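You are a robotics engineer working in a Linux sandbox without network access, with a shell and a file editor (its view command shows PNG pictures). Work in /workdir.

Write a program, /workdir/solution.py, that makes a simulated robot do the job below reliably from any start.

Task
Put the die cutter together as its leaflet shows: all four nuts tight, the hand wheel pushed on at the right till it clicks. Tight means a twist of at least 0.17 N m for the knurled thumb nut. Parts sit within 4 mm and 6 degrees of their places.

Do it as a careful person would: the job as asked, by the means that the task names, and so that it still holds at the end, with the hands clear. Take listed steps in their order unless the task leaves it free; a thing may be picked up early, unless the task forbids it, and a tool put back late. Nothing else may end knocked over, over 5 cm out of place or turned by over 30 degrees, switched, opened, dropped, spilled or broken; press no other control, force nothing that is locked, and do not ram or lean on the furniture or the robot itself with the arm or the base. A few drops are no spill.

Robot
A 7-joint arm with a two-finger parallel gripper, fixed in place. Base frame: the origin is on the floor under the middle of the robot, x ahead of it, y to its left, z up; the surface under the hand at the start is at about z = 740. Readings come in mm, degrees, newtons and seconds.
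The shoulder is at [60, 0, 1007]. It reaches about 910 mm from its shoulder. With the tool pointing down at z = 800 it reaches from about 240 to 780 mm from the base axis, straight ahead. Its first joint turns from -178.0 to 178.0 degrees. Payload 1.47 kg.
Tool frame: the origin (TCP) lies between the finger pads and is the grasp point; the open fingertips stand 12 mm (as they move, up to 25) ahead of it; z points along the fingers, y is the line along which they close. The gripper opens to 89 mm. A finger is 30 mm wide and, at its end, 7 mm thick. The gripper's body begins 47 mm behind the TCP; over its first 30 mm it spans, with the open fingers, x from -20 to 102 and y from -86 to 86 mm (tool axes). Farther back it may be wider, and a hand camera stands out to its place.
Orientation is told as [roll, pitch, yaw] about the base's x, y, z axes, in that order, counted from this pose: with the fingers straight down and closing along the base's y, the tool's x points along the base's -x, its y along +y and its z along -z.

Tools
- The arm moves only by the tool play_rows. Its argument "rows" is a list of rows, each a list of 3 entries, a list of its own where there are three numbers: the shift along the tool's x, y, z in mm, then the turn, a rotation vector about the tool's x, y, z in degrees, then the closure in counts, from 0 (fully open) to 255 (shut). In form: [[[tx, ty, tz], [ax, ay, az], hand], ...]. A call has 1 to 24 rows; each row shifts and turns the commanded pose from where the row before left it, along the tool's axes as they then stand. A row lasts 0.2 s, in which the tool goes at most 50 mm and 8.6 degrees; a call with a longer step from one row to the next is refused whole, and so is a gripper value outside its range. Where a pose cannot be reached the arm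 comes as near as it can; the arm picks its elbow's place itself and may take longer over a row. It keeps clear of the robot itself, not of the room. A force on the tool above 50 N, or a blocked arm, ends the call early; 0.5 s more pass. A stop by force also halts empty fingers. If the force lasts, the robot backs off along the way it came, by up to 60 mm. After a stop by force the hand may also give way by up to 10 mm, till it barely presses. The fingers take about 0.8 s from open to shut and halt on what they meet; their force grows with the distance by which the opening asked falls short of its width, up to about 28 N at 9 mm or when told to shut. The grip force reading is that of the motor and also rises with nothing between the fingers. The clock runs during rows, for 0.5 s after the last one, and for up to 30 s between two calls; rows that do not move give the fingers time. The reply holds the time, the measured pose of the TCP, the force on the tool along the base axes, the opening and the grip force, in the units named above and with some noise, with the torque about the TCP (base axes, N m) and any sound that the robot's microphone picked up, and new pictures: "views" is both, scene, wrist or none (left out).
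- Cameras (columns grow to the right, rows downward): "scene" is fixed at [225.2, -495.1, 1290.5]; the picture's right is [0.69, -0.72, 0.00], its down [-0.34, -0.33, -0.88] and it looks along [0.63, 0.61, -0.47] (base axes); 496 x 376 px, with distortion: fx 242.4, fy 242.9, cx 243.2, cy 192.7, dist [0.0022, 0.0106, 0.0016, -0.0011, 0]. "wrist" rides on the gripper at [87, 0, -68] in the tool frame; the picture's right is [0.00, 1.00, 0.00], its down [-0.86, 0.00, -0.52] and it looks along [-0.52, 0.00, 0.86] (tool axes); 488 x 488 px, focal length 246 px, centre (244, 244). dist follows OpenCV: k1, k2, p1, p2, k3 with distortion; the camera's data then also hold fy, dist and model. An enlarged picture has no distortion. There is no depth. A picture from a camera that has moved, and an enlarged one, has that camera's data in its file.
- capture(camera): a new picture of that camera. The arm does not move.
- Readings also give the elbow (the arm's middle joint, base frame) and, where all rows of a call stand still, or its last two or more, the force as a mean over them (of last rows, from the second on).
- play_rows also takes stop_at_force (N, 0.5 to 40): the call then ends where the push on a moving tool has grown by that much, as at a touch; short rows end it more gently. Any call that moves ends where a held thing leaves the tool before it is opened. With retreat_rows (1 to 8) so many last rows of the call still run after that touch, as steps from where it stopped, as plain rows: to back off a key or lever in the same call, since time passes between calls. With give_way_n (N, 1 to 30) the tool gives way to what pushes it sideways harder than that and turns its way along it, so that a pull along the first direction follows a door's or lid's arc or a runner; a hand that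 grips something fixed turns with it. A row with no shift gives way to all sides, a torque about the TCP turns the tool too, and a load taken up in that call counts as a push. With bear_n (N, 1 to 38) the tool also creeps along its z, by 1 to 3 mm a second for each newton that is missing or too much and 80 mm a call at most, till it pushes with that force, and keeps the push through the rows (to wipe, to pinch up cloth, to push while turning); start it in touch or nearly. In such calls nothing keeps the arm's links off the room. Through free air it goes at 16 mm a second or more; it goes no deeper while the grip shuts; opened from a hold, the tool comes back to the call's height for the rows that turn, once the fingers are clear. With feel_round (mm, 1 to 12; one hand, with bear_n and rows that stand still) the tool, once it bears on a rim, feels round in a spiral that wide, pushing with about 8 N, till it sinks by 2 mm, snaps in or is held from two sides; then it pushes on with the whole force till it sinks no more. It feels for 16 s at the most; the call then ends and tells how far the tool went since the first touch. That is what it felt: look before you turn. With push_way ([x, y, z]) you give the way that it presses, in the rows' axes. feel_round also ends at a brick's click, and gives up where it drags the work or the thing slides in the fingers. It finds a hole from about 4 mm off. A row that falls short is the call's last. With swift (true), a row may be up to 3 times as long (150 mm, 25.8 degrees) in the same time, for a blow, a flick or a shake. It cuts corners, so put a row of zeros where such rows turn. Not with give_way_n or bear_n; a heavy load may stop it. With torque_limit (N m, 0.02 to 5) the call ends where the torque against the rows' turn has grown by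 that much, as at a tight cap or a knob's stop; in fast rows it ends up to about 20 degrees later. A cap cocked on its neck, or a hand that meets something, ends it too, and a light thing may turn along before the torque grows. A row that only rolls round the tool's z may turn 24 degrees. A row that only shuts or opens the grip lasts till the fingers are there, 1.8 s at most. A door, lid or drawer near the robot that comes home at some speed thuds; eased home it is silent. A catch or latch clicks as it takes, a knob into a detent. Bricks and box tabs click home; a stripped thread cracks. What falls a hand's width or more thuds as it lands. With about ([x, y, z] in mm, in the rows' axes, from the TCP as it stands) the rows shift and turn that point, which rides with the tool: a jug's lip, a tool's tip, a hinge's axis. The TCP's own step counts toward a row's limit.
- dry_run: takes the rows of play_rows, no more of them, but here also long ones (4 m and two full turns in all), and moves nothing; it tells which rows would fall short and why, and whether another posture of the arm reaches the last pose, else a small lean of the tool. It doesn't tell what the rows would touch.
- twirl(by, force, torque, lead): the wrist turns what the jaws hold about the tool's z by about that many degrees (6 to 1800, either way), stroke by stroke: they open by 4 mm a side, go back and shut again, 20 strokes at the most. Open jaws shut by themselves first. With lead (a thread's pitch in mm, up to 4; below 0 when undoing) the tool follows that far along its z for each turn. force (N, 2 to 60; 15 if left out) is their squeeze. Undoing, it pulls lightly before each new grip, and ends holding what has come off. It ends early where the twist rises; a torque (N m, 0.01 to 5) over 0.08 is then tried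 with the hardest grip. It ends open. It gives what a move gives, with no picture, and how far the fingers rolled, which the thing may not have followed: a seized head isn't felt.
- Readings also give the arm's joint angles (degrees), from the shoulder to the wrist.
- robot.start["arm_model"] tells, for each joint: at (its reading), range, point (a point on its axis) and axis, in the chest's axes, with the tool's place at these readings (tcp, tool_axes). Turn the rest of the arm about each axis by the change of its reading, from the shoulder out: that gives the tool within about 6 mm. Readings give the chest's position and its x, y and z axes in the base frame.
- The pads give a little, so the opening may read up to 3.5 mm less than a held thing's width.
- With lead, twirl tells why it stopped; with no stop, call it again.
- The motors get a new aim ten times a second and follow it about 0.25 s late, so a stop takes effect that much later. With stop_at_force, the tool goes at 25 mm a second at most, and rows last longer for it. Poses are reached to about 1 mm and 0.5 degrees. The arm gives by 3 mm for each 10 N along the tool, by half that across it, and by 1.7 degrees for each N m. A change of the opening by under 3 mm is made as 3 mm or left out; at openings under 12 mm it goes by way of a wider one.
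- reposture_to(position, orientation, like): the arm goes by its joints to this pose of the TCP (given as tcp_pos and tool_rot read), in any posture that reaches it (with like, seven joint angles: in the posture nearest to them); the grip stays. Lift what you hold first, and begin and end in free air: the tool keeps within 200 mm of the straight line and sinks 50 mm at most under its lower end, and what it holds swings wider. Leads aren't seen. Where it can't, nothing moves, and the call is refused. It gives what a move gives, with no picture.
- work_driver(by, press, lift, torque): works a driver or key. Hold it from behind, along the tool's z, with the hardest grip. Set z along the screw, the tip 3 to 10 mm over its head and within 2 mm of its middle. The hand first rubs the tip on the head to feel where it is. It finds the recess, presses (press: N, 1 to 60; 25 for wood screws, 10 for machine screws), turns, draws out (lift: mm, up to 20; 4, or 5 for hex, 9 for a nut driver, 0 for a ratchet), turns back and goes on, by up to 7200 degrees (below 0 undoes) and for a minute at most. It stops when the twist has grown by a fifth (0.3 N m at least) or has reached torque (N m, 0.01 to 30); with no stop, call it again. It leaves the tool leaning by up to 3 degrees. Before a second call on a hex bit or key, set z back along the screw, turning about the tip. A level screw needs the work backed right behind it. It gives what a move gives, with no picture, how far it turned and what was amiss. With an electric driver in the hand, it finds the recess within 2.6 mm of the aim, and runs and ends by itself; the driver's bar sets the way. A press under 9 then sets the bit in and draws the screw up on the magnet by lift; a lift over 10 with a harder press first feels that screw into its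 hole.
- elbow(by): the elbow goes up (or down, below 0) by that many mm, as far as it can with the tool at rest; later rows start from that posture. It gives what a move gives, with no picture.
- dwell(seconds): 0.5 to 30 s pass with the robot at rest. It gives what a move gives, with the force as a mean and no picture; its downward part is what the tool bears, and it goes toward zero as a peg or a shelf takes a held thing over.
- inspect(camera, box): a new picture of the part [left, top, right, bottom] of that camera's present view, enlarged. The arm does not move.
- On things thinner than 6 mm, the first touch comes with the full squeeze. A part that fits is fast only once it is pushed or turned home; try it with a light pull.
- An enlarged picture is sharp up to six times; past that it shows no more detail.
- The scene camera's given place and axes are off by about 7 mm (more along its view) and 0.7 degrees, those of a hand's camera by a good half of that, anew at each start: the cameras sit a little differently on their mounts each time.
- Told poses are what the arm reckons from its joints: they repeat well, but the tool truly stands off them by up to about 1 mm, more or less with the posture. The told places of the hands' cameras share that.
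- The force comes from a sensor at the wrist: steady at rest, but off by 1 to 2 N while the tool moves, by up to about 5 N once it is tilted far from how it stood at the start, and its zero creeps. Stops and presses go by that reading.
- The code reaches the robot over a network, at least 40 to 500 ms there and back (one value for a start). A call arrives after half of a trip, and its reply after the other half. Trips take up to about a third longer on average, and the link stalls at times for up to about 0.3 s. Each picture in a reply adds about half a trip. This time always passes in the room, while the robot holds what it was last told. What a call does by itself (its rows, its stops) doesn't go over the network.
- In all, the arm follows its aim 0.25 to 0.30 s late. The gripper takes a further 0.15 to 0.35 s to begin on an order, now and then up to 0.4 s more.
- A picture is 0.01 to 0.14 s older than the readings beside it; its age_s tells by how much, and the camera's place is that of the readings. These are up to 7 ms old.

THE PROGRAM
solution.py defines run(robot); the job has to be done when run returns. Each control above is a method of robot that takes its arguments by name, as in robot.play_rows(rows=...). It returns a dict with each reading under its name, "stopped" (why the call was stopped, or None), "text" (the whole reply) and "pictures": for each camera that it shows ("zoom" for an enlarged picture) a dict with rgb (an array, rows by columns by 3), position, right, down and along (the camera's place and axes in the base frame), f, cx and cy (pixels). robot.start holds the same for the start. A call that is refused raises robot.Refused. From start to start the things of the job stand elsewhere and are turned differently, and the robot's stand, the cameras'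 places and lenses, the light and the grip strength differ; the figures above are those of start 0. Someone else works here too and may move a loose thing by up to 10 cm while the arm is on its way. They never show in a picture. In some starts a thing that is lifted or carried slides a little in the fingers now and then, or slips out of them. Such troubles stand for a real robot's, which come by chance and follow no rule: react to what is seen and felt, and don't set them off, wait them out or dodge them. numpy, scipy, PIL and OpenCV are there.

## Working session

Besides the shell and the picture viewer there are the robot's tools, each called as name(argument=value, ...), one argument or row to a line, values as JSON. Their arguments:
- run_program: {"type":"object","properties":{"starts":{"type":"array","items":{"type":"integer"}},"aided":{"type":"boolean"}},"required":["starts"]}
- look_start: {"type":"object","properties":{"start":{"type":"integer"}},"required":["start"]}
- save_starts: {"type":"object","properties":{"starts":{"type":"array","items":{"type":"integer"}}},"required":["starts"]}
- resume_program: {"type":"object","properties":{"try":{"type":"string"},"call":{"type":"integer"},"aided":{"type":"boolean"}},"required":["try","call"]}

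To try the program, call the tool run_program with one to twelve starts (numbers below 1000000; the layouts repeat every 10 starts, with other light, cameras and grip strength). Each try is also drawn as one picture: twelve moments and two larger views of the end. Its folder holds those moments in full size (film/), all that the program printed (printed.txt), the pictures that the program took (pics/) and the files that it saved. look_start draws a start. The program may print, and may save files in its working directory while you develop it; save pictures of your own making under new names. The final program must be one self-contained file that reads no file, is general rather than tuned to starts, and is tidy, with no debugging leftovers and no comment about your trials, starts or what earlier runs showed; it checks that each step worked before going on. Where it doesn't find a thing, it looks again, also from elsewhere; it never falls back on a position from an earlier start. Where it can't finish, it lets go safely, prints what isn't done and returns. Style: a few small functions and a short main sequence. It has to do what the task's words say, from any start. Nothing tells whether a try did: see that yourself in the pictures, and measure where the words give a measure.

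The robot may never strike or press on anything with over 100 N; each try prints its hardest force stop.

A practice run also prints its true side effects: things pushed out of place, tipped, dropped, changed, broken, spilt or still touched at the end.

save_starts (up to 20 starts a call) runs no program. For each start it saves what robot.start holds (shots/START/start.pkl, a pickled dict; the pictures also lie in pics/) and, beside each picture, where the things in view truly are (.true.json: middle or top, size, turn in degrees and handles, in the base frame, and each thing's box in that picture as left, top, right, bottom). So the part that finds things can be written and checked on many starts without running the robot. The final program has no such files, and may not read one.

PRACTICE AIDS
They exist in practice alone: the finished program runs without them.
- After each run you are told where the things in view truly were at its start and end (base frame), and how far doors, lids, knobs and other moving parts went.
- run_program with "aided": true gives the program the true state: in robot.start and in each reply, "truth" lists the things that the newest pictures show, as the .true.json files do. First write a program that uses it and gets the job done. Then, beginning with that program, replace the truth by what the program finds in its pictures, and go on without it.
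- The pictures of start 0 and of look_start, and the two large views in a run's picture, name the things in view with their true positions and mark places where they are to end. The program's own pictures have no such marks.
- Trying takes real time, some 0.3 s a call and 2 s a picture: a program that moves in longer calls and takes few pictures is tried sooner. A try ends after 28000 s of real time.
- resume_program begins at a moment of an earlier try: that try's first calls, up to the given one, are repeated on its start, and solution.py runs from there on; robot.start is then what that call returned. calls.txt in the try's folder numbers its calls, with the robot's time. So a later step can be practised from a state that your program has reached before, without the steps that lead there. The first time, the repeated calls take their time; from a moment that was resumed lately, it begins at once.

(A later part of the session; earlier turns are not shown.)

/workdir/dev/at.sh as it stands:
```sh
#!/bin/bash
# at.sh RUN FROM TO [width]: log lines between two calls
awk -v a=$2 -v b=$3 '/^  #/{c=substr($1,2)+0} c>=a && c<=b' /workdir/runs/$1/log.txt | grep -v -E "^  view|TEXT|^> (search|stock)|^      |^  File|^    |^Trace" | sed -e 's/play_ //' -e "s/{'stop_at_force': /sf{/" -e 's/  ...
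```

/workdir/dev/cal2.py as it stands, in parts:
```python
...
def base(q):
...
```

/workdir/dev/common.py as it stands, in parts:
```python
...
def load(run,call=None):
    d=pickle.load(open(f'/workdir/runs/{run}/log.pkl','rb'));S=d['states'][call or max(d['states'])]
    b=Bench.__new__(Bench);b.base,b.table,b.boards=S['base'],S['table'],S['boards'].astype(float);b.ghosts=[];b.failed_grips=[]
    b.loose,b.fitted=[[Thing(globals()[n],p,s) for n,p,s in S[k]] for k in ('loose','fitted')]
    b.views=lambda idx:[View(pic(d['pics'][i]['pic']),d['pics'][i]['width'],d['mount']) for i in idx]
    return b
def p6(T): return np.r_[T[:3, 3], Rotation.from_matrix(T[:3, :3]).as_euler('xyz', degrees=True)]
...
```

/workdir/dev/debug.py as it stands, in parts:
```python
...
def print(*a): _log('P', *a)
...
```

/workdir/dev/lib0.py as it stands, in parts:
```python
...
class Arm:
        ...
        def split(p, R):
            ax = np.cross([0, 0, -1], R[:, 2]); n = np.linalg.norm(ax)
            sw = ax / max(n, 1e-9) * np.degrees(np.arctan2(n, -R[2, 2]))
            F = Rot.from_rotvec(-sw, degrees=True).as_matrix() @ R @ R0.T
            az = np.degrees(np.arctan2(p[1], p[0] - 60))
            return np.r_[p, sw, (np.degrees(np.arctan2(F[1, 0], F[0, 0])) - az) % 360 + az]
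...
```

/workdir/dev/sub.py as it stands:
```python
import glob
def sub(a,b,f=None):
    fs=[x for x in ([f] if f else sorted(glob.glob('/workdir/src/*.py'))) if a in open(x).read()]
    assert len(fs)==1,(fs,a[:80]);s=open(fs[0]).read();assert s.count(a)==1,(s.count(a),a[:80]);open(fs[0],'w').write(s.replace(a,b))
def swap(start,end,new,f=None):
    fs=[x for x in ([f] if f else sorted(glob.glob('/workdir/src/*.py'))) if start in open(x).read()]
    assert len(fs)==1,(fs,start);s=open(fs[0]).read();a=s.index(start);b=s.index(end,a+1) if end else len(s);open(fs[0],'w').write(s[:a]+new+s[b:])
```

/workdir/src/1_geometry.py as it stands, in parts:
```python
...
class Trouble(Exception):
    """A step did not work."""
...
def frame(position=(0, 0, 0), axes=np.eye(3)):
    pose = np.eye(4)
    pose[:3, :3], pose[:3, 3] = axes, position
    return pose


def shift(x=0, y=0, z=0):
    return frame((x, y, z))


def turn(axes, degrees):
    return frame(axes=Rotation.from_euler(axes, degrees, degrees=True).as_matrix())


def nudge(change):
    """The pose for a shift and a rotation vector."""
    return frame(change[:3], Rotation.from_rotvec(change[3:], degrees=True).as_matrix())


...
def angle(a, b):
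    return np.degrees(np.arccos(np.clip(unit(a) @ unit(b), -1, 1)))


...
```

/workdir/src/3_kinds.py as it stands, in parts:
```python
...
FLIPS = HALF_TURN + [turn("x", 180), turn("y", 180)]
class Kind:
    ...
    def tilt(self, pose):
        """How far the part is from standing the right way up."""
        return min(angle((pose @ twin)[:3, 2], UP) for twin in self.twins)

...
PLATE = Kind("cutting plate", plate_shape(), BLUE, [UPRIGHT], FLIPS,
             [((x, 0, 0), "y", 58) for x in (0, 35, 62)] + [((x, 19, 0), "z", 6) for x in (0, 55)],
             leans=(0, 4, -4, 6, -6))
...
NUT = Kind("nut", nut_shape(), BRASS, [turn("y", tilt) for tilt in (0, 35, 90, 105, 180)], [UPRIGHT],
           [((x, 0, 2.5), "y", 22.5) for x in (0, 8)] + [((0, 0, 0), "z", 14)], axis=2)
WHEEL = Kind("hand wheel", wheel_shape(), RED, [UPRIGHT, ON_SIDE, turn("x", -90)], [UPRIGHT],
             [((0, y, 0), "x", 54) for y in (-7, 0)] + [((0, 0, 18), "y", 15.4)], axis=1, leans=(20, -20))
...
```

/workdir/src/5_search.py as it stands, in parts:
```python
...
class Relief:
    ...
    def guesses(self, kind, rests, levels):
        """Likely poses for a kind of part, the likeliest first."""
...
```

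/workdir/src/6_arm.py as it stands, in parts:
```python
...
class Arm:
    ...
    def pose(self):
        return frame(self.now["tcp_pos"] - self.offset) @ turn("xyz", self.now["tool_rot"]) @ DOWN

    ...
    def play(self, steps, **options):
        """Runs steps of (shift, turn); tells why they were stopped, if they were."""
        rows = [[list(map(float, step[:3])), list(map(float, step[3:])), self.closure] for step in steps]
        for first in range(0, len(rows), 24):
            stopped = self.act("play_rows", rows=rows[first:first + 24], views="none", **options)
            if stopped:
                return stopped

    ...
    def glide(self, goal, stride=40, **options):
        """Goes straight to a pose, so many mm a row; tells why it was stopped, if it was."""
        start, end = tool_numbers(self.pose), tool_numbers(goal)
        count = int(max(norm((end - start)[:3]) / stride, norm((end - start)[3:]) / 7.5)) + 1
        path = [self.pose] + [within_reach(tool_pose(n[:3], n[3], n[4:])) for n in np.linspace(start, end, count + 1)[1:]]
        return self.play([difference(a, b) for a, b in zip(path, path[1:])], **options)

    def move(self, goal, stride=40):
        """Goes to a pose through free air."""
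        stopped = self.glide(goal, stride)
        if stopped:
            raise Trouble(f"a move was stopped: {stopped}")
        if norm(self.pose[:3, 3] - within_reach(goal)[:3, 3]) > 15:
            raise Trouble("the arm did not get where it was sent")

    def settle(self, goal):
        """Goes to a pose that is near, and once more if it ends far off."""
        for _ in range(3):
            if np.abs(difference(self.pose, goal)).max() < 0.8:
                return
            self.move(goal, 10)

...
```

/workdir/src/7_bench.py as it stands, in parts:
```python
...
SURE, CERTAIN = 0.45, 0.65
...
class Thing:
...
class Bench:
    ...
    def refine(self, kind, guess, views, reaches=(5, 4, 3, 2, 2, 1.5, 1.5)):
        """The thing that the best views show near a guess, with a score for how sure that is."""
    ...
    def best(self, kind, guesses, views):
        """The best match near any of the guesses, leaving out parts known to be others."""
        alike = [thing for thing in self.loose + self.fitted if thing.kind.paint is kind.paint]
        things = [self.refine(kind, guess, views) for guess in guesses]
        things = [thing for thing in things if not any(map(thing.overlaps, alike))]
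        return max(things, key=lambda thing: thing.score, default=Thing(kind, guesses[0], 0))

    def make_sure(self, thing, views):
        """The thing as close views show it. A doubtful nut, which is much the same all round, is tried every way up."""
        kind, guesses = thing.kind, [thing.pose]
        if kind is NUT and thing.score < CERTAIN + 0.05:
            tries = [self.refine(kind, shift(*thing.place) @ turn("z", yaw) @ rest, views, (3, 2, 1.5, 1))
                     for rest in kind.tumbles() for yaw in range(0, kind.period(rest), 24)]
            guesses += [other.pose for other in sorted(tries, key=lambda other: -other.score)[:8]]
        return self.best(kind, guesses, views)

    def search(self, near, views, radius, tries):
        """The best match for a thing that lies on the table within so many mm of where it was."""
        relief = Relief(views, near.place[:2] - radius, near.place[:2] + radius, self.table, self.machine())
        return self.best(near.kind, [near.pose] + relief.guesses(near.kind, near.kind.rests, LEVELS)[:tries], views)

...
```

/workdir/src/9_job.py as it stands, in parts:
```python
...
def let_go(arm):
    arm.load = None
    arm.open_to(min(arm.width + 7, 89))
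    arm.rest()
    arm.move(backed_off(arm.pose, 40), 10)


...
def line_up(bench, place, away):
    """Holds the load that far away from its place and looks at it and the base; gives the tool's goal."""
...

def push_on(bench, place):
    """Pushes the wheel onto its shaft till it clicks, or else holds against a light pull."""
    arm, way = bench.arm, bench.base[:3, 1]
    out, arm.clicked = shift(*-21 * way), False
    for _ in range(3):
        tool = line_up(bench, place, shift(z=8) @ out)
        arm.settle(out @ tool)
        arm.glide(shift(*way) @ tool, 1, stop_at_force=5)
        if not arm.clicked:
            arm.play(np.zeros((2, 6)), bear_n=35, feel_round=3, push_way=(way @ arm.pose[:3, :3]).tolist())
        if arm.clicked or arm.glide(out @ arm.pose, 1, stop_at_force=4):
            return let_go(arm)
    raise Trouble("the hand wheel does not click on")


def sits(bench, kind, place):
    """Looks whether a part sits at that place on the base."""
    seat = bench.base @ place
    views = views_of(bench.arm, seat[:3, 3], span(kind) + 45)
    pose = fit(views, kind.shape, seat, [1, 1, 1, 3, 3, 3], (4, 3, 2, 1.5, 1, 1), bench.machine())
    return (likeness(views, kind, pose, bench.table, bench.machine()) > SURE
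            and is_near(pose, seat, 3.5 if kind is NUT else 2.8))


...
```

```bash
cd /workdir; bash dev/at.sh 022_start35 800 875 170 | cut -d'|' -f1 | grep -v -E '^> (best|locate)' | head -70;  bash dev/at.sh 022_start35 1125 1156 170 | cut -d'|' -f1 | grep -v -E '^> (best|locate)' | head -50
```

```text
 #800 t1358 8 [498.4,-286.0,921.9] [-0.2,0.0,-90.7] F [0.0,-0.2,0.5] w 88.8 
 #801 t1358 1 [497.8,-286.6,922.4] [-0.1,0.0,-90.8] F [-0.3,-0.6,0.5] w 88.8 
 #803 t1368 23 [587.3,-319.2,921.8] [-0.2,-0.1,100.8] F [-0.1,-0.3,0.8] w 88.8 
 #804 t1369 1 [587.3,-318.9,922.0] [-0.2,-0.1,101.0] F [-0.3,-0.6,0.9] w 88.8 
 #806 t1372 12 [534.7,-284.5,922.6] [-0.1,-0.3,-168.8] F [-0.2,-0.4,0.9] w 88.8 
 #807 t1373 1 [534.9,-284.4,922.4] [-0.1,-0.3,-169.0] F [-0.4,-0.4,1.0] w 88.8 
> make_sure ( nut[543.4 -327.9 755.6 -179.6 -0.6 180. ]s0.82 (v152 v153 v154 v155 v156 v157 v158)) => nut[543.4 -328.1 755.2 -179.2 -0.7 180. ]s0.69
> look_round ( nut[544.1 -285.9 898.3 179.4 1. -20.9]s0.00) => (nut[543.4 -328.1 755.2 -179.2 -0.7 180. ]s0.69 (v152 v153 v154 v155 v156 v157 v158))
> plan_fitting ( nut[543.4 -328.1 755.2 -179.2 -0.7 180. ]s0.69 [537.9 -60.5 866. -0. 0. 0. ]) => None
> plan_transfer ( nut[543.4 -328.1 755.2 -179.2 -0.7 180. ]s0.69) => (grip(w22.5 b4.7 [1. 0. -23.5 0. -15. 180. ]) [543.4 -328.1 755.2 -179.8 1. 60. ] [360. 370. 761.4 -1
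 #809 t1390 1 [534.8,-284.4,922.4] [-0.1,-0.3,-169.0] F [-0.4,-0.7,0.8] w 37.0 
 #810 t1391 1 [534.0,-283.9,937.3] [-0.1,-0.3,-169.0] F [0.0,-0.4,0.8] w 37.0 
 #811 t1395 18 [544.1,-327.9,936.6] [0.0,-13.7,59.8] F [0.0,-0.3,0.6] w 37.0 
 #812 t1396 3 [544.2,-328.1,829.9] [0.1,-14.2,59.9] F [0.1,-0.8,1.3] w 37.0 
 #813 t1397 1 [543.9,-327.3,829.5] [0.1,-14.2,59.9] F [-0.1,-0.6,0.5] w 36.3 
> likeness take nut 0.70 
 #815 t1400 13 sf{8} [543.9,-327.7,777.7] [0.4,-14.7,59.8] F [-0.1,-0.6,0.9] w 36.3 
 #816 t1401 1 [542.8,-327.7,779.3] [-0.1,-14.9,60.4] F [-0.1,-0.3,0.4] w 37.0 
 #817 t1402 1 [542.8,-327.5,779.2] [-0.3,-14.4,60.5] F [0.0,-0.1,0.7] w 22.8 
 #818 t1404 2 [542.8,-327.5,779.2] [-0.3,-14.4,60.5] F [0.1,-0.3,0.7] w 22.8 
> take ( nut[543.4 -328.1 755.2 -179.2 -0.7 180. ]s0.69 (v152 v153 v154 v155 v156 v157 v158) grip(w22.5 b4.7 [1. 0. -23.5 0. -15. 180. ]) [543.4 -328.1 755.2 -179.8 1. 60
 #819 t1406 7 sf{20} [543.4,-327.4,810.3] [-0.4,-14.4,60.5] F [0.0,-0.5,0.0] w 22.8 
 #820 t1407 6 [543.4,-327.4,913.7] [-0.3,-14.4,60.5] F [0.1,-0.7,0.4] w 22.8 
 #821 t1413 24 [411.2,125.2,915.3] [-40.1,22.0,165.6] F [0.3,-0.8,0.1] w 22.8 
 #822 t1416 12 [345.8,352.4,916.4] [0.0,60.2,-129.0] F [0.6,-0.8,0.5] w 22.8 
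 #823 t1418 6 [345.2,350.5,815.8] [-0.1,60.2,-129.1] F [0.5,-1.1,0.6] w 22.8 
 #824 t1418 1 [345.0,351.0,816.3] [-0.2,60.2,-129.2] F [0.5,-0.8,0.2] w 22.8 
> see_load () => [7. 0.1 22.5 0. -13.6 -180. ]
> slide nut [-0.4 -0.1 0.2 0. 1.4 -0. ] s0.86 grip 28.0
 #826 t1421 11 sf{5} [345.1,351.0,796.4] [-0.2,60.2,-129.2] F [0.3,-0.9,0.4] w 22.8 
 #827 t1426 24 sf{3} [345.0,350.9,796.3] [-0.2,60.2,-129.2] F [0.4,-0.7,0.0] w 22.8 
 #828 t1428 9 sf{3} [345.0,350.9,796.3] [-0.2,60.2,-129.2] F [0.5,-0.8,0.2] w 22.8 
 #829 t1430 1 [345.0,350.9,796.4] [-0.2,60.2,-129.2] F [0.4,-0.8,0.6] w 29.7 
 #830 t1431 2 [345.0,350.9,796.3] [-0.2,60.2,-129.2] F [0.3,-0.9,0.6] w 29.7 
 #831 t1432 4 [344.9,350.8,836.0] [-0.2,60.1,-129.2] F [0.4,-0.9,0.7] w 29.7 
> put_down ( [360. 370. 761.4 -180. 75. -129. ]) => None
 #832 t1433 3 [344.3,350.4,935.7] [-0.2,60.1,-129.1] F [0.5,-1.0,0.4] w 29.7 
 #833 t1436 9 [312.2,310.6,1000.8] [0.0,0.7,-129.5] F [-0.2,-0.5,0.1] w 29.7 
 #834 t1442 repos 0 {'position': [312.02385393907764,310.61870041208806,1000.0],'orientation': [0,0,231.01570295993486],'like': [50.945477575955934,0.0,0.0,110.0,0.0,70.0
 #835 t1444 7 [355.0,414.5,934.2] [0.4,0.2,-174.2] F [-0.3,-0.4,-0.1] w 29.7 
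 #836 t1445 1 [355.5,413.9,922.8] [-0.3,-0.1,-174.1] F [-0.1,-0.4,0.3] w 29.7 
 #837 t1447 1 [355.3,414.7,923.2] [-0.3,-0.1,-174.1] F [-0.3,-0.6,0.2] w 88.8 
 #838 t1448 1 [355.3,414.7,923.2] [-0.3,-0.1,-174.2] F [-0.2,-0.6,0.2] w 88.8 
 #840 t1451 13 [314.5,364.1,920.9] [-0.1,-0.1,-83.6] F [0.0,-0.3,0.3] w 88.8 
 #841 t1452 1 [314.6,364.3,920.9] [-0.1,-0.1,-83.8] F [0.0,-0.5,0.2] w 88.8 
> make_sure ( nut[365.5 384.2 747.5 -179.5 -0.4 180. ]s0.53 (v161 v162)) => nut[365.4 384.1 747.4 178.7 0.9 -0. ]s0.56
> plan_fitting ( nut[365.4 384.1 747.4 178.7 0.9 -0. ]s0.56 [537.9 -60.5 866. -0. 0. 0. ]) => None
> plan_transfer ( nut[365.4 384.1 747.4 178.7 0.9 -0. ]s0.56) => (grip(w22.5 b4.6 [-6.5 0. -21.6 0. -15. 180. ]) [365.4 384.1 747.4 179.8 -1.6 -120. ] [360. 370. 754.6 -1
 #843 t1478 1 [314.5,364.3,920.9] [-0.1,-0.1,-83.8] F [-0.1,-0.3,0.2] w 36.0 
 #844 t1479 1 [314.6,364.9,937.9] [0.1,0.1,-83.8] F [0.3,0.1,0.4] w 36.0 
 #845 t1481 6 [369.0,389.0,937.8] [-0.1,-16.7,-120.1] F [-0.2,-0.1,0.4] w 36.0 
 #846 t1482 3 [368.1,389.8,818.2] [-0.1,-16.8,-119.9] F [-0.2,-0.6,0.4] w 36.0 
 #847 t1483 1 [368.1,389.9,818.7] [-0.1,-16.7,-119.9] F [-0.3,-0.7,0.6] w 36.0 
> likeness take nut 0.77 
 #849 t1487 13 sf{8} [369.5,390.1,768.6] [-0.6,-17.0,-119.8] F [-0.3,-0.4,0.6] w 36.0 
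 #850 t1488 1 [368.1,388.9,767.7] [-0.6,-16.9,-119.8] F [0.0,-0.6,0.6] w 36.0 
 #851 t1488 1 [369.3,389.8,767.7] [-0.6,-16.9,-119.8] F [0.2,-0.5,0.6] w 36.0 
 #852 t1490 1 [369.5,389.9,768.2] [-0.5,-16.9,-119.8] F [0.2,-0.4,1.6] w 22.4 
 #853 t1490 2 [369.5,389.9,768.2] [-0.5,-16.9,-119.8] F [0.3,-0.3,1.7] w 22.4 
> take ( nut[365.4 384.1 747.4 178.7 0.9 -0. ]s0.56 (v161 v162) grip(w22.5 b4.6 [-6.5 0. -21.6 0. -15. 180. ]) [365.4 384.1 747.4 179.8 -1.6 -120. ]) => None
 #854 t1493 7 sf{20} [369.8,390.2,798.0] [-0.6,-16.9,-119.8] F [-0.1,-0.3,-0.1] w 22.4 
 #855 t1494 6 [370.6,390.5,912.5] [-0.6,-16.9,-119.8] F [-0.1,-0.8,0.1] w 21.4 
 #856 t1495 11 [369.6,389.3,911.4] [-0.3,-15.2,-119.9] F [-0.3,-0.5,0.1] w 0.0 STOP row 1: the held thing left the tool; the commanded pose is now the measured one heard:
! put_down TROUBLE the nut slipped out of the fingers
P Trying again: the nut slipped out of the fingers.
 #857 t1496 1 [369.5,389.2,936.4] [-0.3,-15.1,-119.9] F [-0.5,-0.3,-0.1] w 0.0 
 #858 t1500 16 [573.1,-33.6,937.7] [0.1,-0.2,127.8] F [0.2,0.0,0.1] w 0.0 
 #859 t1500 1 [572.8,-33.9,921.3] [-0.1,0.2,127.9] F [-0.3,-0.7,0.2] w 0.0 
 #860 t1502 1 [572.9,-33.5,921.5] [-0.1,0.2,127.9] F [-0.1,-0.9,0.3] w 88.8 
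 #861 t1503 1 [572.9,-33.5,921.5] [-0.1,0.2,127.9] F [0.0,-0.6,0.3] w 88.8 
 #1125 t2246 twirl 0 {'by': 90,'torque': 0.28,'force': 15} [592.5,-61.2,882.2] [0.3,0.1,145.0] F [0.0,-0.9,0.6] w 33.3 STOP the twist at the wrist rose to the torque aske
> twirl ( 90 0.28) => True
 #1126 t2258 twirl 0 {'by': 60,'torque': 0.2,'force': 15} [592.5,-61.2,882.1] [0.3,0.1,142.7] F [-0.1,-0.7,0.8] w 33.3 STOP the twist at the wrist rose to the torque aske
> twirl ( 60 0.20) => True
 #1127 t2258 2 [592.4,-61.2,934.5] [0.3,0.1,142.7] F [-0.2,-1.0,0.4] w 33.3 
 #1128 t2260 2 [627.1,-33.3,934.1] [0.0,-0.3,128.7] F [0.4,-0.6,0.6] w 33.3 
 #1129 t2260 1 [626.1,-32.9,922.0] [0.0,0.4,128.3] F [0.1,-0.9,1.2] w 33.3 
 #1130 t2262 1 [626.0,-33.0,922.0] [0.0,0.4,128.3] F [0.0,-0.9,1.1] w 88.8 
 #1131 t2263 1 [626.0,-33.0,921.9] [0.0,0.4,128.3] F [0.1,-0.8,1.0] w 88.8 
 #1133 t2266 13 [563.5,-26.0,921.6] [0.0,0.0,-141.4] F [0.1,-0.9,1.0] w 88.8 
 #1134 t2267 1 [563.7,-25.9,921.4] [0.0,0.0,-141.5] F [0.2,-0.8,0.9] w 88.8 
> likeness sits nut 0.79 [0.2 -0. 0.1 -0.5 0.4 -0. ]
> sits ( nut [27. -41. 119. 0. 0. 0.]) => True
> tighten ( [27. -41. 126. 0. 0. 0.]) => [27. -41. 119. 0. 0. 0.]
= state 1135 13
 #1136 t2271 16 [427.4,-217.1,921.6] [-0.1,-0.3,100.3] F [0.0,-0.8,1.0] w 88.8 
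 #1137 t2272 1 [427.7,-217.0,921.7] [-0.1,-0.2,100.4] F [0.1,-0.7,0.8] w 88.8 
 #1139 t2275 12 [374.6,-180.6,921.7] [0.1,0.0,-169.4] F [-0.3,-0.3,0.7] w 88.8 
 #1140 t2276 1 [374.6,-180.6,921.7] [0.1,0.0,-169.6] F [0.0,-0.5,0.8] w 88.8 
> make_sure ( nut[383.4 -223.8 748.1 -1.7 0. 9. ]s0.77 (v219 v220)) => nut[383.4 -223.8 748.2 -1.1 0.1 9. ]s0.74
> plan_fitting ( nut[383.4 -223.8 748.2 -1.1 0.1 9. ]s0.74 [537.8 21.5 866. -0. 0. 0. ]) => (grip(w22.5 b9.5 [0. -0. 22.5 180. 0. -0. ]) [383.4 -223.8 748.2 -0.1 -1.1 -81
 #1142 t2280 1 [374.6,-180.6,921.7] [0.1,0.0,-169.6] F [0.1,-0.4,0.9] w 36.3 
 #1143 t2281 1 [374.2,-180.8,934.6] [0.1,-0.1,-169.7] F [-0.4,-0.4,0.5] w 36.3 
 #1144 t2284 13 [384.0,-223.4,933.3] [0.5,1.1,99.0] F [0.2,-0.6,0.8] w 36.3 
 #1145 t2286 3 [383.2,-223.7,820.7] [0.0,1.0,98.9] F [-0.1,-0.7,0.6] w 36.3 
 #1146 t2286 1 [383.3,-223.7,821.0] [-0.1,1.2,98.9] F [0.0,-0.7,0.8] w 36.3 
> likeness take nut 0.84 
 #1148 t2290 13 sf{8} [383.1,-224.4,770.2] [0.2,0.0,98.9] F [0.1,-0.7,0.8] w 36.3 
 #1149 t2291 1 [383.1,-224.4,770.1] [0.2,0.0,98.9] F [0.0,-0.6,0.9] w 22.1 
 #1150 t2292 2 [383.1,-224.5,770.1] [0.2,0.0,98.9] F [0.1,-0.8,0.9] w 22.1 
> take ( nut[383.4 -223.8 748.2 -1.1 0.1 9. ]s0.74 (v219 v220) grip(w22.5 b9.5 [0. -0. 22.5 180. 0. -0. ]) [383.4 -223.8 748.2 -0.1 -1.1 -81. ]) => None
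 #1151 t2294 7 sf{20} [383.5,-224.7,800.0] [0.2,0.0,98.9] F [-0.1,-0.7,0.3] w 22.1 
 #1152 t2296 6 [383.3,-225.7,913.9] [0.3,-0.4,99.0] F [-0.1,-0.6,0.7] w 22.1 
 #1153 t2299 15 [502.7,-33.8,912.9] [0.5,-0.2,162.2] F [0.3,-0.6,0.8] w 0.0 STOP row 12: the held thing left the tool; the commanded pose is now the measured on heard: th
! line_up TROUBLE the nut slipped out of the fingers
! lower_on TROUBLE the nut slipped out of the fingers
P Trying again: the nut slipped out of the fingers.
 #1154 t2300 1 [501.9,-33.7,934.2] [0.3,-0.1,162.0] F [-0.2,-0.9,0.9] w 0.0 heard: thud 
 #1155 t2301 4 [567.4,54.2,934.5] [0.3,0.1,137.5] F [-0.2,-0.7,0.6] w 0.0 
 #1156 t2302 1 [568.0,53.7,921.2] [-0.1,-0.3,138.0] F [0.3,-0.6,0.9] w 0.0 
```

```bash
cd /workdir; bash dev/at.sh 022_start39 835 1440 200 | cut -d'|' -f1 | grep -v -E '^> (best|locate|see_load|search)|^ #|^= state' | sed -e 's/hand wheel/W/g' -e 's/(v[v0-9 ]*)//g' | cut -c1-170 | head -70
```

```text
> make_sure ( W[601.2 -118. 774.3 3.3 0. 178.6]s0.57 ) => W[601.2 -118. 774.3 3.5 0. 178.6]s0.58
> plan_fitting ( W[601.2 -118. 774.3 3.5 0. 178.6]s0.58 [565.8 21.5 792.5 0. 0. 0.1]) => (grip(w54 b8.9 [-0. -12.8 15.9 -180. -20. 90. ]) [601.2 -118. 774.3 3.5 0. 178.6]
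> likeness take W 0.65 
> take ( W[601.2 -118. 774.3 3.5 0. 178.6]s0.58  grip(w54 b8.9 [-0. -12.8 15.9 -180. -20. 90. ]) [601.2 -118. 774.3 3.5 0. 178.6]) => None
> slide W [7.2 -0. -3.3 -0. -19.8 0. ] s0.40 grip 28.2
! line_up TROUBLE the W sits askew in the fingers
! push_on TROUBLE the W sits askew in the fingers
P Trying again: the W sits askew in the fingers.
> slide W [0.2 0.1 0.3 0. 4.5 0. ] s0.58 grip 27.9
> put_down ( [360. -190. 768. 19.8 -1.1 -32.2]) => None
> make_sure ( W[343. -208.6 747.9 -90.5 -2.5 0. ]s0.72 ) => W[343. -208.6 748. -90.5 -2.6 0. ]s0.72
> plan_fitting ( W[343. -208.6 748. -90.5 -2.6 0. ]s0.72 [565.8 21.5 792.5 0. 0. 0.1]) => None
> plan_transfer ( W[343. -208.6 748. -90.5 -2.6 0. ]s0.72) => (grip(w54 b10.5 [-0. -19.1 7. 180. -60. 90. ]) [343. -208.6 748. -87.3 0.2 -105. ] [360. -190. 767. 0. 0. -3
> likeness take W 0.82 
> take ( W[343. -208.6 748. -90.5 -2.6 0. ]s0.72  grip(w54 b10.5 [-0. -19.1 7. 180. -60. 90. ]) [343. -208.6 748. -87.3 0.2 -105. ]) => None
> slide W [-0.6 0.1 0.1 -0. 1.1 0. ] s0.72 grip 27.8
> put_down ( [360. -190. 767. 0. 0. -32.3]) => None
> make_sure ( W[361.9 -181.6 765.9 1.4 0. -36.4]s0.37 ) => W[361.8 -181.8 765.7 1.3 0. -36.5]s0.37
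> make_sure ( W[359.7 -184.8 765.5 8.2 -0.2 146.9]s0.70 ) => W[359.6 -184.5 765.5 7.7 -0.2 146.9]s0.64
> look_round ( W[360. -190. 767. 0. 0. -32.3]s1.00) => (W[359.6 -184.5 765.5 7.7 -0.2 146.9]s0.64 )
> plan_fitting ( W[359.6 -184.5 765.5 7.7 -0.2 146.9]s0.64 [565.8 21.5 792.5 0. 0. 0.1]) => (grip(w54 b8.9 [-0. -12.8 15.9 180. 20. -90. ]) [359.6 -184.5 765.5 7.7 -0.2 1
> likeness take W 0.38 
> take ( W[359.6 -184.5 765.5 7.7 -0.2 146.9]s0.64  grip(w54 b8.9 [-0. -12.8 15.9 180. 20. -90. ]) [359.6 -184.5 765.5 7.7 -0.2 146.9]) => None
> slide W [-0.2 0. -0.3 0. 2.8 0. ] s0.55 grip 28.0
> line_up ( [0. -58.5 52.5 0. 0. 0. ] [0. -21. 8. 0. 0. 0.]) => [565.9 9.3 808.8 180. 17.2 -89.9]
> push_on ( [0. -58.5 52.5 0. 0. 0. ]) => None
> likeness sits W 0.00 [-0.3 -1. 0.2 -0. -0. 1.2]
> sits ( W [0. -58.5 52.5 0. 0. 0. ]) => False
> make_sure ( W[569.6 -15.2 751.1 -85.8 1.7 0.1]s0.68 ) => W[569.5 -15. 751.4 -82.3 0.7 -0.1]s0.77
> look_round ( W[564.8 -3.5 851.3 179.8 17.4 -90.1]s0.00) => (W[569.5 -15. 751.4 -82.3 0.7 -0.1]s0.77 )
> plan_fitting ( W[569.5 -15. 751.4 -82.3 0.7 -0.1]s0.77 [565.8 21.5 792.5 0. 0. 0.1]) => None
> plan_transfer ( W[569.5 -15. 751.4 -82.3 0.7 -0.1]s0.77) => (grip(w54 b11.2 [-0. -16.9 9.9 180. 45. -90. ]) [569.5 -15. 751.4 -97.7 -0.7 179.9] [360. -190. 767. 0. 0. -
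> likeness take W 0.64 
> take ( W[569.5 -15. 751.4 -82.3 0.7 -0.1]s0.77  grip(w54 b11.2 [-0. -16.9 9.9 180. 45. -90. ]) [569.5 -15. 751.4 -97.7 -0.7 179.9]) => None
> slide W [1.9 0.1 -0.8 0. -1.7 0. ] s0.80 grip 28.7
> put_down ( [360. -190. 767. 0. 0. -32.3]) => None
> make_sure ( W[364.2 -184.5 767.7 1.2 0. -38. ]s0.37 ) => W[363.8 -184.6 765.3 0.5 0. -37. ]s0.39
> make_sure ( W[362.5 -187.4 765.9 7.6 -0.2 147.3]s0.70 ) => W[362.2 -187.2 765.6 7.5 -0.3 147.7]s0.66
> look_round ( W[360. -190. 767. 0. 0. -32.3]s1.00) => (W[362.2 -187.2 765.6 7.5 -0.3 147.7]s0.66 )
> plan_fitting ( W[362.2 -187.2 765.6 7.5 -0.3 147.7]s0.66 [565.8 21.5 792.5 0. 0. 0.1]) => (grip(w54 b8.9 [-0. -12.8 15.9 180. 20. -90. ]) [362.2 -187.2 765.6 7.5 -0.3 1
> likeness take W 0.35 
> take ( W[362.2 -187.2 765.6 7.5 -0.3 147.7]s0.66  grip(w54 b8.9 [-0. -12.8 15.9 180. 20. -90. ]) [362.2 -187.2 765.6 7.5 -0.3 147.7]) => None
> slide W [0.4 0. 0.7 -0. -0.5 -0. ] s0.51 grip 27.8
> line_up ( [0. -58.5 52.5 0. 0. 0. ] [0. -21. 8. 0. 0. 0.]) => [565.6 8. 807.6 180. 20.6 -89.9]
> push_on ( [0. -58.5 52.5 0. 0. 0. ]) => None
> likeness sits W 0.00 [-0.3 -1. 0.2 -0.1 -0. 1.4]
> sits ( W [0. -58.5 52.5 0. 0. 0. ]) => False
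> make_sure ( W[572.9 -14.6 751.5 -88.8 -11. 108. ]s0.77 ) => W[572.8 -14.6 751.4 -89.2 -7.9 108. ]s0.78
> look_round ( W[568.7 -4.3 852.2 -179.8 20.7 -89.8]s0.00) => (W[572.8 -14.6 751.4 -89.2 -7.9 108. ]s0.78 )
> plan_fitting ( W[572.8 -14.6 751.4 -89.2 -7.9 108. ]s0.78 [565.8 21.5 792.5 0. 0. 0.1]) => None
> plan_transfer ( W[572.8 -14.6 751.4 -89.2 -7.9 108. ]s0.78) => (grip(w54 b9.2 [-0. -18.3 11.3 180. 45. -90. ]) [572.8 -14.6 751.4 -97.4 -2.8 -176.7] [360. -190. 767. 0.
> likeness take W 0.64 
> take ( W[572.8 -14.6 751.4 -89.2 -7.9 108. ]s0.78  grip(w54 b9.2 [-0. -18.3 11.3 180. 45. -90. ]) [572.8 -14.6 751.4 -97.4 -2.8 -176.7]) => None
> slide W [1.3 0.1 -0.4 0. -1.3 0. ] s0.81 grip 27.6
> put_down ( [360. -190. 767. 0. 0. -32.3]) => None
> make_sure ( W[363. -182.3 767.6 4.5 0.1 -38.6]s0.40 ) => W[362.9 -182.2 766.4 4.5 0.1 -38.9]s0.42
> make_sure ( W[360.2 -186. 765.8 8.1 -0.2 146.7]s0.69 ) => W[360.1 -185.8 765.9 7.8 -0.2 146.6]s0.62
> look_round ( W[360. -190. 767. 0. 0. -32.3]s1.00) => (W[360.1 -185.8 765.9 7.8 -0.2 146.6]s0.62 )
> plan_fitting ( W[360.1 -185.8 765.9 7.8 -0.2 146.6]s0.62 [565.8 21.5 792.5 0. 0. 0.1]) => (grip(w54 b8.9 [-0. -12.8 15.9 180. 20. -90. ]) [360.1 -185.8 765.9 7.8 -0.2 1
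> likeness take W 0.33 
> take ( W[360.1 -185.8 765.9 7.8 -0.2 146.6]s0.62  grip(w54 b8.9 [-0. -12.8 15.9 180. 20. -90. ]) [360.1 -185.8 765.9 7.8 -0.2 146.6]) => None
> slide W [-0.5 0.1 -0.2 -0. 2.4 -0. ] s0.53 grip 27.5
> line_up ( [0. -58.5 52.5 0. 0. 0. ] [0. -21. 8. 0. 0. 0.]) => [565.7 8.8 808.8 180. 17.6 -89.9]
> push_on ( [0. -58.5 52.5 0. 0. 0. ]) => None
> likeness sits W 0.00 [-0.6 -1. 0.3 0.1 -0. 1.3]
> sits ( W [0. -58.5 52.5 0. 0. 0. ]) => False
> make_sure ( W[567.9 -15.9 753.3 -83.1 -3.4 -0.2]s0.68 ) => W[567.3 -15.3 751.6 -81.7 -2.7 -0.1]s0.77
> look_round ( W[568.2 -3.7 846.5 179.8 17.7 -89.8]s0.00) => (W[567.3 -15.3 751.6 -81.7 -2.7 -0.1]s0.77 )
> plan_fitting ( W[567.3 -15.3 751.6 -81.7 -2.7 -0.1]s0.77 [565.8 21.5 792.5 0. 0. 0.1]) => None
> plan_transfer ( W[567.3 -15.3 751.6 -81.7 -2.7 -0.1]s0.77) => (grip(w54 b11.2 [-0. -16.9 9.9 180. 45. -90. ]) [567.3 -15.3 751.6 -98.8 0.5 165.1] [360. -190. 767. 0. 0.
```

```bash
cd /workdir; grep -n -E '^> (locate|look_round) .*wheel' runs/022_start39/log.txt | grep -o '=> .*' | cut -c1-150; grep -E 'heard:.*(snap|click)' runs/022_start39/log.txt | cut -c1-100; bash dev/at.sh 022_start39 1385 1412 200 | cut -d'|' -f1 | grep -v -E '^> (best|locate|see_load|search)|^= state' | cut -c1-200| tail -22
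```

```text
=> (hand wheel[ 601.2 -118.   774.3    3.5    0.   178.6]s0.58 (v146 v147)) cpu1
=> (hand wheel[ 343.  -208.6  748.   -90.5   -2.6    0. ]s0.72 (v152 v153)) cpu2
=> (hand wheel[ 359.6 -184.5  765.5    7.7   -0.2  146.9]s0.64 (v158 v159 v160 v161 v162 v163 v164)) cpu34
=> (hand wheel[ 359.6 -184.5  765.5    7.7   -0.2  146.9]s0.64 (v158 v159 v160 v161 v162 v163 v164)) cpu35
=> (hand wheel[569.5 -15.  751.4 -82.3   0.7  -0.1]s0.77 (v170 v171 v172 v173 v174 v175 v176)) cpu8
=> (hand wheel[569.5 -15.  751.4 -82.3   0.7  -0.1]s0.77 (v170 v171 v172 v173 v174 v175 v176)) cpu8
=> (hand wheel[ 362.2 -187.2  765.6    7.5   -0.3  147.7]s0.66 (v181 v182 v183 v184 v185 v186 v187)) cpu5
=> (hand wheel[ 362.2 -187.2  765.6    7.5   -0.3  147.7]s0.66 (v181 v182 v183 v184 v185 v186 v187)) cpu7
=> (hand wheel[572.8 -14.6 751.4 -89.2  -7.9 108. ]s0.78 (v193 v194 v195 v196 v197 v198 v199)) cpu69
=> (hand wheel[572.8 -14.6 751.4 -89.2  -7.9 108. ]s0.78 (v193 v194 v195 v196 v197 v198 v199)) cpu69
=> (hand wheel[ 360.1 -185.8  765.9    7.8   -0.2  146.6]s0.62 (v204 v205 v206 v207 v208 v209 v210)) cpu4
=> (hand wheel[ 360.1 -185.8  765.9    7.8   -0.2  146.6]s0.62 (v204 v205 v206 v207 v208 v209 v210)) cpu6
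=> (hand wheel[567.3 -15.3 751.6 -81.7  -2.7  -0.1]s0.77 (v216 v217 v218 v219 v220 v221 v222)) cpu6
=> (hand wheel[567.3 -15.3 751.6 -81.7  -2.7  -0.1]s0.77 (v216 v217 v218 v219 v220 v221 v222)) cpu6
=> (hand wheel[ 353.3 -187.2  765.4   -1.8   -0.   -38.6]s0.46 (v225 v226)) cpu2
=> (hand wheel[ 359.1 -194.   748.   -90.3   -3.6    0. ]s0.72 (v235 v236)) cpu3
=> (hand wheel[ 363.1 -184.3  765.8   -3.4    0.1  -33.2]s0.47 (v239 v240)) cpu2
=> (hand wheel[ 359.6 -189.4  765.8   -7.5    0.7  -31.3]s0.79 (v245 v246)) cpu2
  #1375 t3018 play_ 23 {'stop_at_force': 5} [565.6, 9.2, 809.4] [-0.1, -19.5, 89.9] F [-0.4, -3.0, 0
 #1388 t3034 3 [456.3,44.4,1000.1] [0.3,0.3,-132.7] F [-0.5,-0.1,1.6] w 88.8 
 #1389 t3036 repos 0 {'position': [457.58629088663196,43.87643215908138,1000.0],'orientation': [0,0,227.29982546685326],'like': [6.297508020496822,0.0,0.0,110.0,0.0,70.0,-41.00231744635644]} [457.4,44
 #1390 t3040 18 [609.2,88.4,922.0] [0.2,-0.3,99.2] F [0.0,0.7,1.1] w 88.8 
 #1391 t3041 1 [609.1,88.2,922.0] [0.1,-0.3,99.3] F [-0.2,0.8,1.2] w 88.8 
 #1393 t3044 12 [558.3,125.2,922.1] [0.2,-0.1,-171.0] F [-0.6,0.3,1.2] w 88.8 
 #1394 t3045 1 [558.6,125.4,922.5] [0.2,-0.1,-171.2] F [-0.1,0.6,1.4] w 88.8 
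 #1396 t3049 13 [520.6,73.5,921.9] [0.2,-0.1,-81.2] F [0.0,0.4,1.2] w 88.8 
 #1397 t3049 1 [520.7,73.6,921.9] [0.2,-0.1,-81.3] F [-0.3,0.6,1.5] w 88.8 
! plan_slide TROUBLE the cutting plate cannot be put straight
 #1399 t3085 24 [609.4,87.5,922.3] [0.1,-0.2,99.3] F [-0.2,0.7,1.3] w 88.8 
 #1400 t3086 1 [609.3,87.7,922.2] [0.1,-0.2,99.4] F [-0.2,0.8,1.5] w 88.8 
 #1402 t3089 12 [558.0,124.7,922.5] [0.2,0.0,-171.0] F [-0.3,0.5,1.3] w 88.8 
 #1403 t3090 1 [558.0,124.9,922.3] [0.1,0.0,-171.2] F [-0.2,0.8,1.3] w 88.8 
 #1405 t3093 13 [521.3,73.5,922.5] [-0.3,-0.2,-80.8] F [-0.1,0.7,1.3] w 88.8 
 #1406 t3094 1 [521.5,73.7,922.5] [-0.3,-0.2,-80.9] F [-0.1,0.8,1.2] w 88.8 
> plan_slide ( cutting plate[570.4 82. 809.3 -0.9 0.3 3.8]s0.89 [565.7 80. 809.3 0. 0. 0.1]) => (grip(w58 b4.2 [62. -0. 20. 180. 0. -0.]) [570.4 82. 809.3 -0.9 0.3 3.8] [565.7 80. 809.3 0. 0. 0.1])
 #1408 t3109 1 [521.4,73.7,922.5] [-0.3,-0.2,-80.9] F [0.1,0.4,1.1] w 70.8 
 #1409 t3110 1 [521.3,73.7,929.1] [-0.2,-0.2,-80.9] F [-0.3,0.4,1.3] w 70.8 
 #1410 t3113 13 [631.4,88.0,928.4] [0.6,-0.4,-176.1] F [-0.2,0.7,1.3] w 70.8 
 #1411 t3114 2 [631.5,87.8,879.7] [1.1,0.1,-176.1] F [-0.1,0.4,1.5] w 70.8 
 #1412 t3115 1 [631.6,88.0,878.8] [1.1,0.0,-176.1] F [-0.1,0.6,1.1] w 70.8 
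> likeness take cutting plate 0.50 
```

```bash
cd /workdir; python dev/lv.py 4 0.8 022_start39:146,147,148,149,163,164,245,246 ; cp tmp/m.png tmp/m1.png; python - <<'E'
import pickle
d=pickle.load(open('/workdir/runs/022_start39/log.pkl','rb'));print(len(d['pics']))
E
```

```text
262
```

View /workdir/tmp/m1.png

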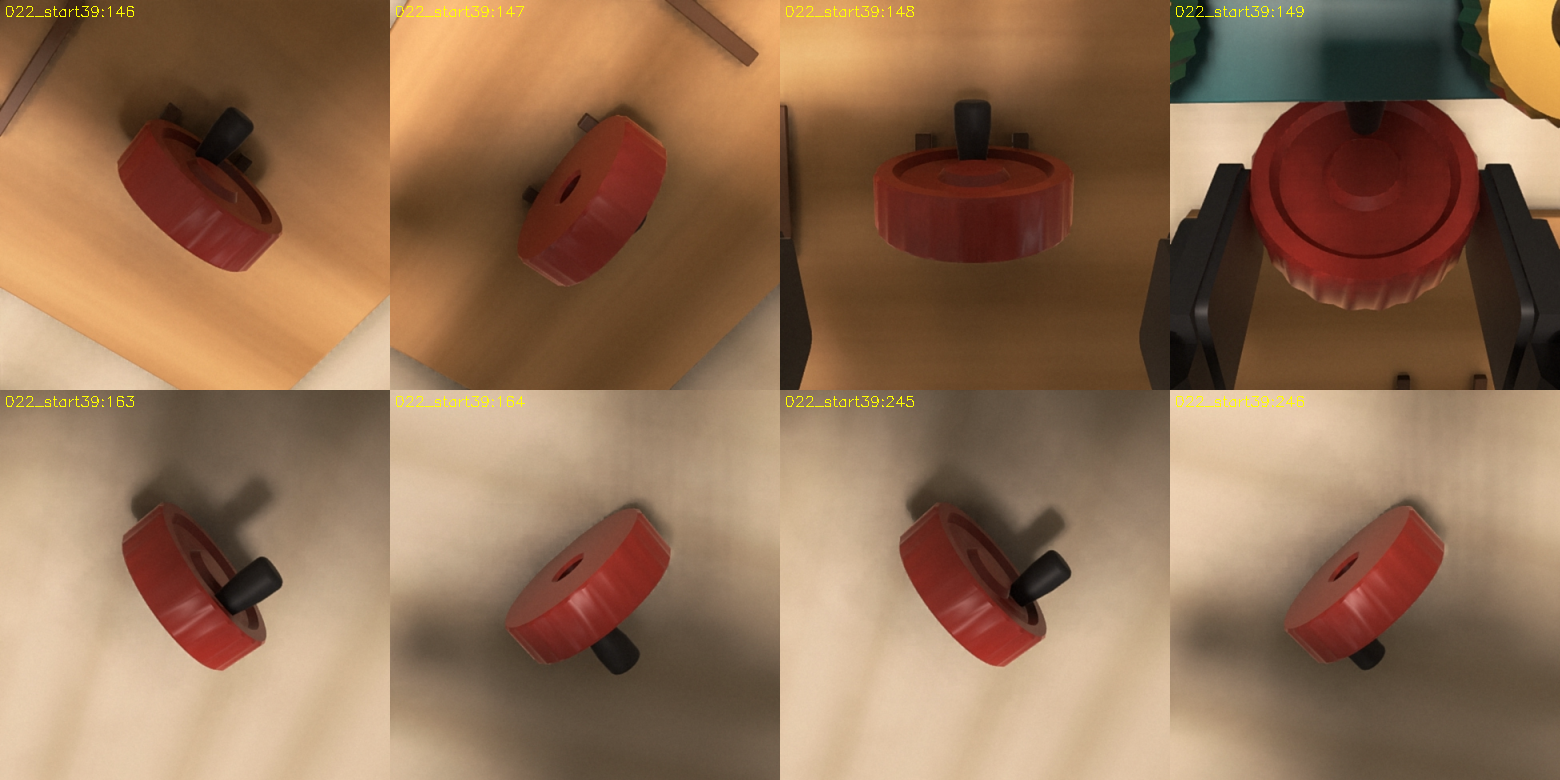

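```bash
cd /workdir; cat > dev/t12.py <<'E'
exec(open('/workdir/dev/common.py').read())
import re
D=[]
for run in sorted(glob.glob('runs/017_start*')+glob.glob('runs/018_start*')+glob.glob('runs/022_start*')):
    run=os.path.basename(run);L=open(f'runs/{run}/log.txt').read();b=None
    for m in re.finditer(r'> locate \( hand wheel\) => \(hand wheel\[([^\]]*)\]s([\d.]+) \(([v\d ]+)\)',L):
        b=b or load(run);p=np.array(m[1].split(),float);idx=[int(x[1:]) for x in m[3].split()]
        V=b.views(idx[-2:]);T=frame(p[:3])@turn('xyz',p[3:]);b.fitted=b.fitted[:14]
        t=b.refine(WHEEL,T,V);u=b.refine(WHEEL,T@turn('z',180),V)
        D.append((run,V,b.table,(t if t.score>u.score else u).pose))
        print(run[4:],m[2],f'{t.score:.2f}/{u.score:.2f}',p[3:].round().astype(int),end='; ')
pickle.dump([(r,[{k:v for k,v in w.__dict__.items() if k!='fingers'} for w in V],t,T) for r,V,t,T in D],open('tmp/wheels.pkl','wb'))
E
python dev/t12.py
```

```text
start20 0.75 0.76/0.62 [-4  0 -1]; start22 0.63 0.73/0.61 [-2  0  1]; start23 0.74 0.73/0.58 [-4  0 -8]; start25 0.74 0.75/0.58 [-4  0  1]; start100 0.70 0.76/0.60 [-3  0  0]; start101 0.71 0.71/0.56 [-4  0 -7]; start101 0.73 0.72/0.47 [96  8 10]; start101 0.75 0.75/0.63 [-8  0 33]; start104 0.75 0.76/0.64 [-4  0 -2]; start105 0.75 0.75/0.60 [-4  0  1]; start105 0.80 0.78/0.46 [ 65   1 -45]; start105 0.77 0.75/0.59 [ -8   0 -28]; start30 0.71 0.70/0.57 [-4  0 -1]; start31 0.76 0.75/0.61 [-4  0 -7]; start32 0.75 0.74/0.59 [-4  0  0]; start33 0.75 0.76/0.64 [-4  0 -9]; start34 0.78 0.77/0.61 [-4  0 -2]; start36 0.77 0.76/0.59 [-4  0 -2]; start37 0.77 0.75/0.61 [-4  0  0]; start38 0.75 0.75/0.61 [-4  0  0]; start39 0.58 0.58/0.71 [  4   0 179]; start39 0.72 0.71/0.57 [-90  -3   0]; start39 0.64 0.65/0.78 [  8   0 147]; start39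 0.77 0.75/0.56 [-82   1   0]; start39 0.66 0.63/0.77 [  8   0 148]; start39 0.78 0.76/0.61 [-89  -8 108]; start39 0.62 0.59/0.73 [  8   0 147]; start39 0.77 0.74/0.53 [-82  -3   0]; start39 0.46 0.48/0.49 [ -2   0 -39]; start39 0.72 0.73/0.59 [-90  -4   0]; start39 0.47 0.77/0.61 [ -3   0 -33]; start39 0.79 0.79/0.61 [ -8   1 -31]; 
```

```bash
cd /workdir; python - <<'E'
import sys;sys.path.insert(0,'dev')
from sub import *
swap('''    def make_sure(self''','''    def search(self''','''    def make_sure(self, thing, views):
        """The thing as close views show it, tried either way round; where doubt remains, from many more guesses."""
        kind = thing.kind
        thing = self.best(kind, [thing.pose @ flip for flip in FLIPS], views)
        if not 0.25 < thing.score < CERTAIN + 0.05:
            return thing
        spread, count = (60, 40) if kind is NUT else (5, 10)
        changes = np.random.default_rng(0).normal(0, [1.2] * 3 + [spread] * 3, (count, 6))
        tries = [self.refine(kind, thing.pose @ flip @ nudge(change), views, (3, 2, 1.5, 1))
                 for flip, change in product(FLIPS, changes)]
        return self.best(kind, [other.pose for other in [thing, *sorted(tries, key=lambda t: -t.score)[:8]]], views)

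''')
sub('for x in (0, 35, 62)]','for x in (0, 35, 62, 68)]')
swap('''def push_on(bench''','''def sits(''','''def push_on(bench, place):
    """Pushes the wheel onto its shaft till it clicks."""
    arm, way = bench.arm, bench.base[:3, 1]
    out, arm.clicked = shift(*-21 * way), False
    for _ in range(3):
        tool = line_up(bench, place, shift(z=8) @ out)
        arm.settle(out @ tool)
        arm.glide(shift(*way) @ tool, 1, stop_at_force=5)
        if not arm.clicked:
            arm.play(np.zeros((2, 6)), bear_n=35, feel_round=3, push_way=(way @ arm.pose[:3, :3]).tolist())
        if arm.clicked:
            return let_go(arm)
        arm.move(out @ tool, 3)
    raise Trouble("the hand wheel does not click on")


''')
E
cat > dev/t13.py <<'E'
exec(open('/workdir/dev/common.py').read())
D=[(load(f'018_start{r}',c),idx,T) for r,c,idx,T in pickle.load(open('tmp/nuts.pkl','rb'))]
rng=np.random.default_rng(0)
for b,idx,T0 in D:
    V=b.views(idx);b.loose=[];out=[]
    for k in range(3):
        t=time.time();g=shift(*T0[:3,3]+rng.normal(0,1.3,3))@frame(axes=Rotation.random(random_state=rng).as_matrix())
        g=b.refine(NUT,g,V);r=b.make_sure(g,V);out.append(f'{g.score:.2f}>{r.score:.2f} {angle(r.pose[:3,2],T0[:3,2]):.0f}d {time.time()-t:.0f}s')
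    print(round(NUT.tilt(T0)),out)
b=load('022_start39');b.fitted=b.fitted[:14];b.loose=[];t=time.time()
r=b.make_sure(Thing(WHEEL,frame((353.3,-187.2,765.4))@turn('xyz',(-1.8,0,-38.6)),.46),b.views([225,226]));print(r.score,p6(r.pose),time.time()-t)
E
python dev/t13.py; for r in 30 31 32 33 34 36 37 38; do grep -B6 -E 'heard:.*(snap|click)' runs/022_start$r/log.txt | grep -v TEXT | grep -A3 line_up | grep -E 'line_up|heard' | cut -d'|' -f1 | sed -e 's/  */ /g' -e 's/.*=> //' -e "s/{.*}//" | cut -c1-150; done
```

```text
89 ['0.34>0.49 168d 15s', '0.31>0.73 7d 16s', '0.41>0.74 6d 16s']
89 ['0.39>0.77 1d 1s', '0.31>0.76 2d 14s', '0.34>0.75 3d 15s']
31 ['0.36>0.80 1d 16s', '0.29>0.80 1d 15s', '0.41>0.80 1d 15s']
164 ['0.38>0.76 10d 15s', '0.38>0.68 169d 14s', '0.43>0.75 10d 14s']
89 ['0.37>0.70 3d 14s', '0.17>0.49 173d 16s', '0.26>0.72 3d 14s']
0 ['0.41>0.83 1d 15s', '0.25>0.84 1d 15s', '0.24>0.82 1d 16s']
177 ['0.53>0.72 2d 18s', '0.37>0.54 4d 17s', '0.34>0.72 2d 19s']
178 ['0.32>0.72 4d 18s', '0.42>0.74 3d 16s', '0.39>0.72 4d 16s']
2 ['0.18>0.85 2d 12s', '0.18>0.85 2d 11s', '0.34>0.83 3d 13s']
3 ['0.14>0.83 3d 12s', '0.40>0.82 1d 14s', '0.18>0.82 1d 15s']
0.7101532878416921 [ 351.77 -189.    765.35   -7.62   -2.39  -35.49] 5.275519132614136
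[ 565.9 -41.2 808.6 -180. 19.2 -89.9] cpu1
 #1049 t2464 play_ 2  [565.4, -38.8, 808.2] [-0.2, -16.3, 90.2] F [0.0, -2.9, 0.3] w 53.6 STOP stopped in row 2: it sank and bears again, or is held f
[614. -89.8 809.2 180. 18.8 -90. ] cpu0
 #861 t2068 play_ 2  [615.1, -86.0, 809.8] [0.3, -9.3, 89.8] F [0.6, -3.3, -1.5] w 53.2 STOP stopped in row 2: it sank and bears again, or is held fro
[ 613.7 9.1 808.1 -180. 19.1 -90. ] cpu1
 #1099 t2454 play_ 23  [614.9, 9.0, 807.8] [0.2, -19.0, 89.8] F [0.0, -2.7, -0.2] w 53.7 heard: snap 
[ 614.4 9.9 808.4 -180. 19.3 -90.1] cpu1
 #889 t2279 play_ 23  [615.3, 9.2, 808.7] [-0.1, -19.1, 89.8] F [-0.4, -3.4, -0.4] w 53.6 heard: snap 
[ 564.4 -140.5 808.6 -180. 19.2 -90. ] cpu1
 #783 t2101 play_ 2  [564.3, -141.0, 808.8] [0.0, -17.1, 89.4] F [0.1, -1.8, -1.9] w 53.6 STOP stopped in row 2: it sank and bears again, or is held f
[565.5 57.5 808.2 180. -22.9 90. ] cpu0
 #812 t1912 play_ 22  [564.7, 58.4, 810.0] [-0.1, 22.6, -90.3] F [0.1, -3.0, -0.4] w 53.7 heard: snap 
[614.4 -93.3 806.6 180. 22.2 -89.9] cpu0
 #834 t1960 play_ 2  [615.2, -90.8, 805.8] [0.1, -20.3, 89.7] F [-0.5, -1.3, -0.8] w 53.7 STOP stopped in row 2: it sank and bears again, or is held f
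[ 565.3 -40.5 809.2 -180. 18.7 -90. ] cpu0
 #872 t2066 play_ 23  [564.7, -41.3, 809.0] [0.2, -18.7, 89.8] F [-0.3, -3.2, -2.4] w 53.6 heard: snap 
```

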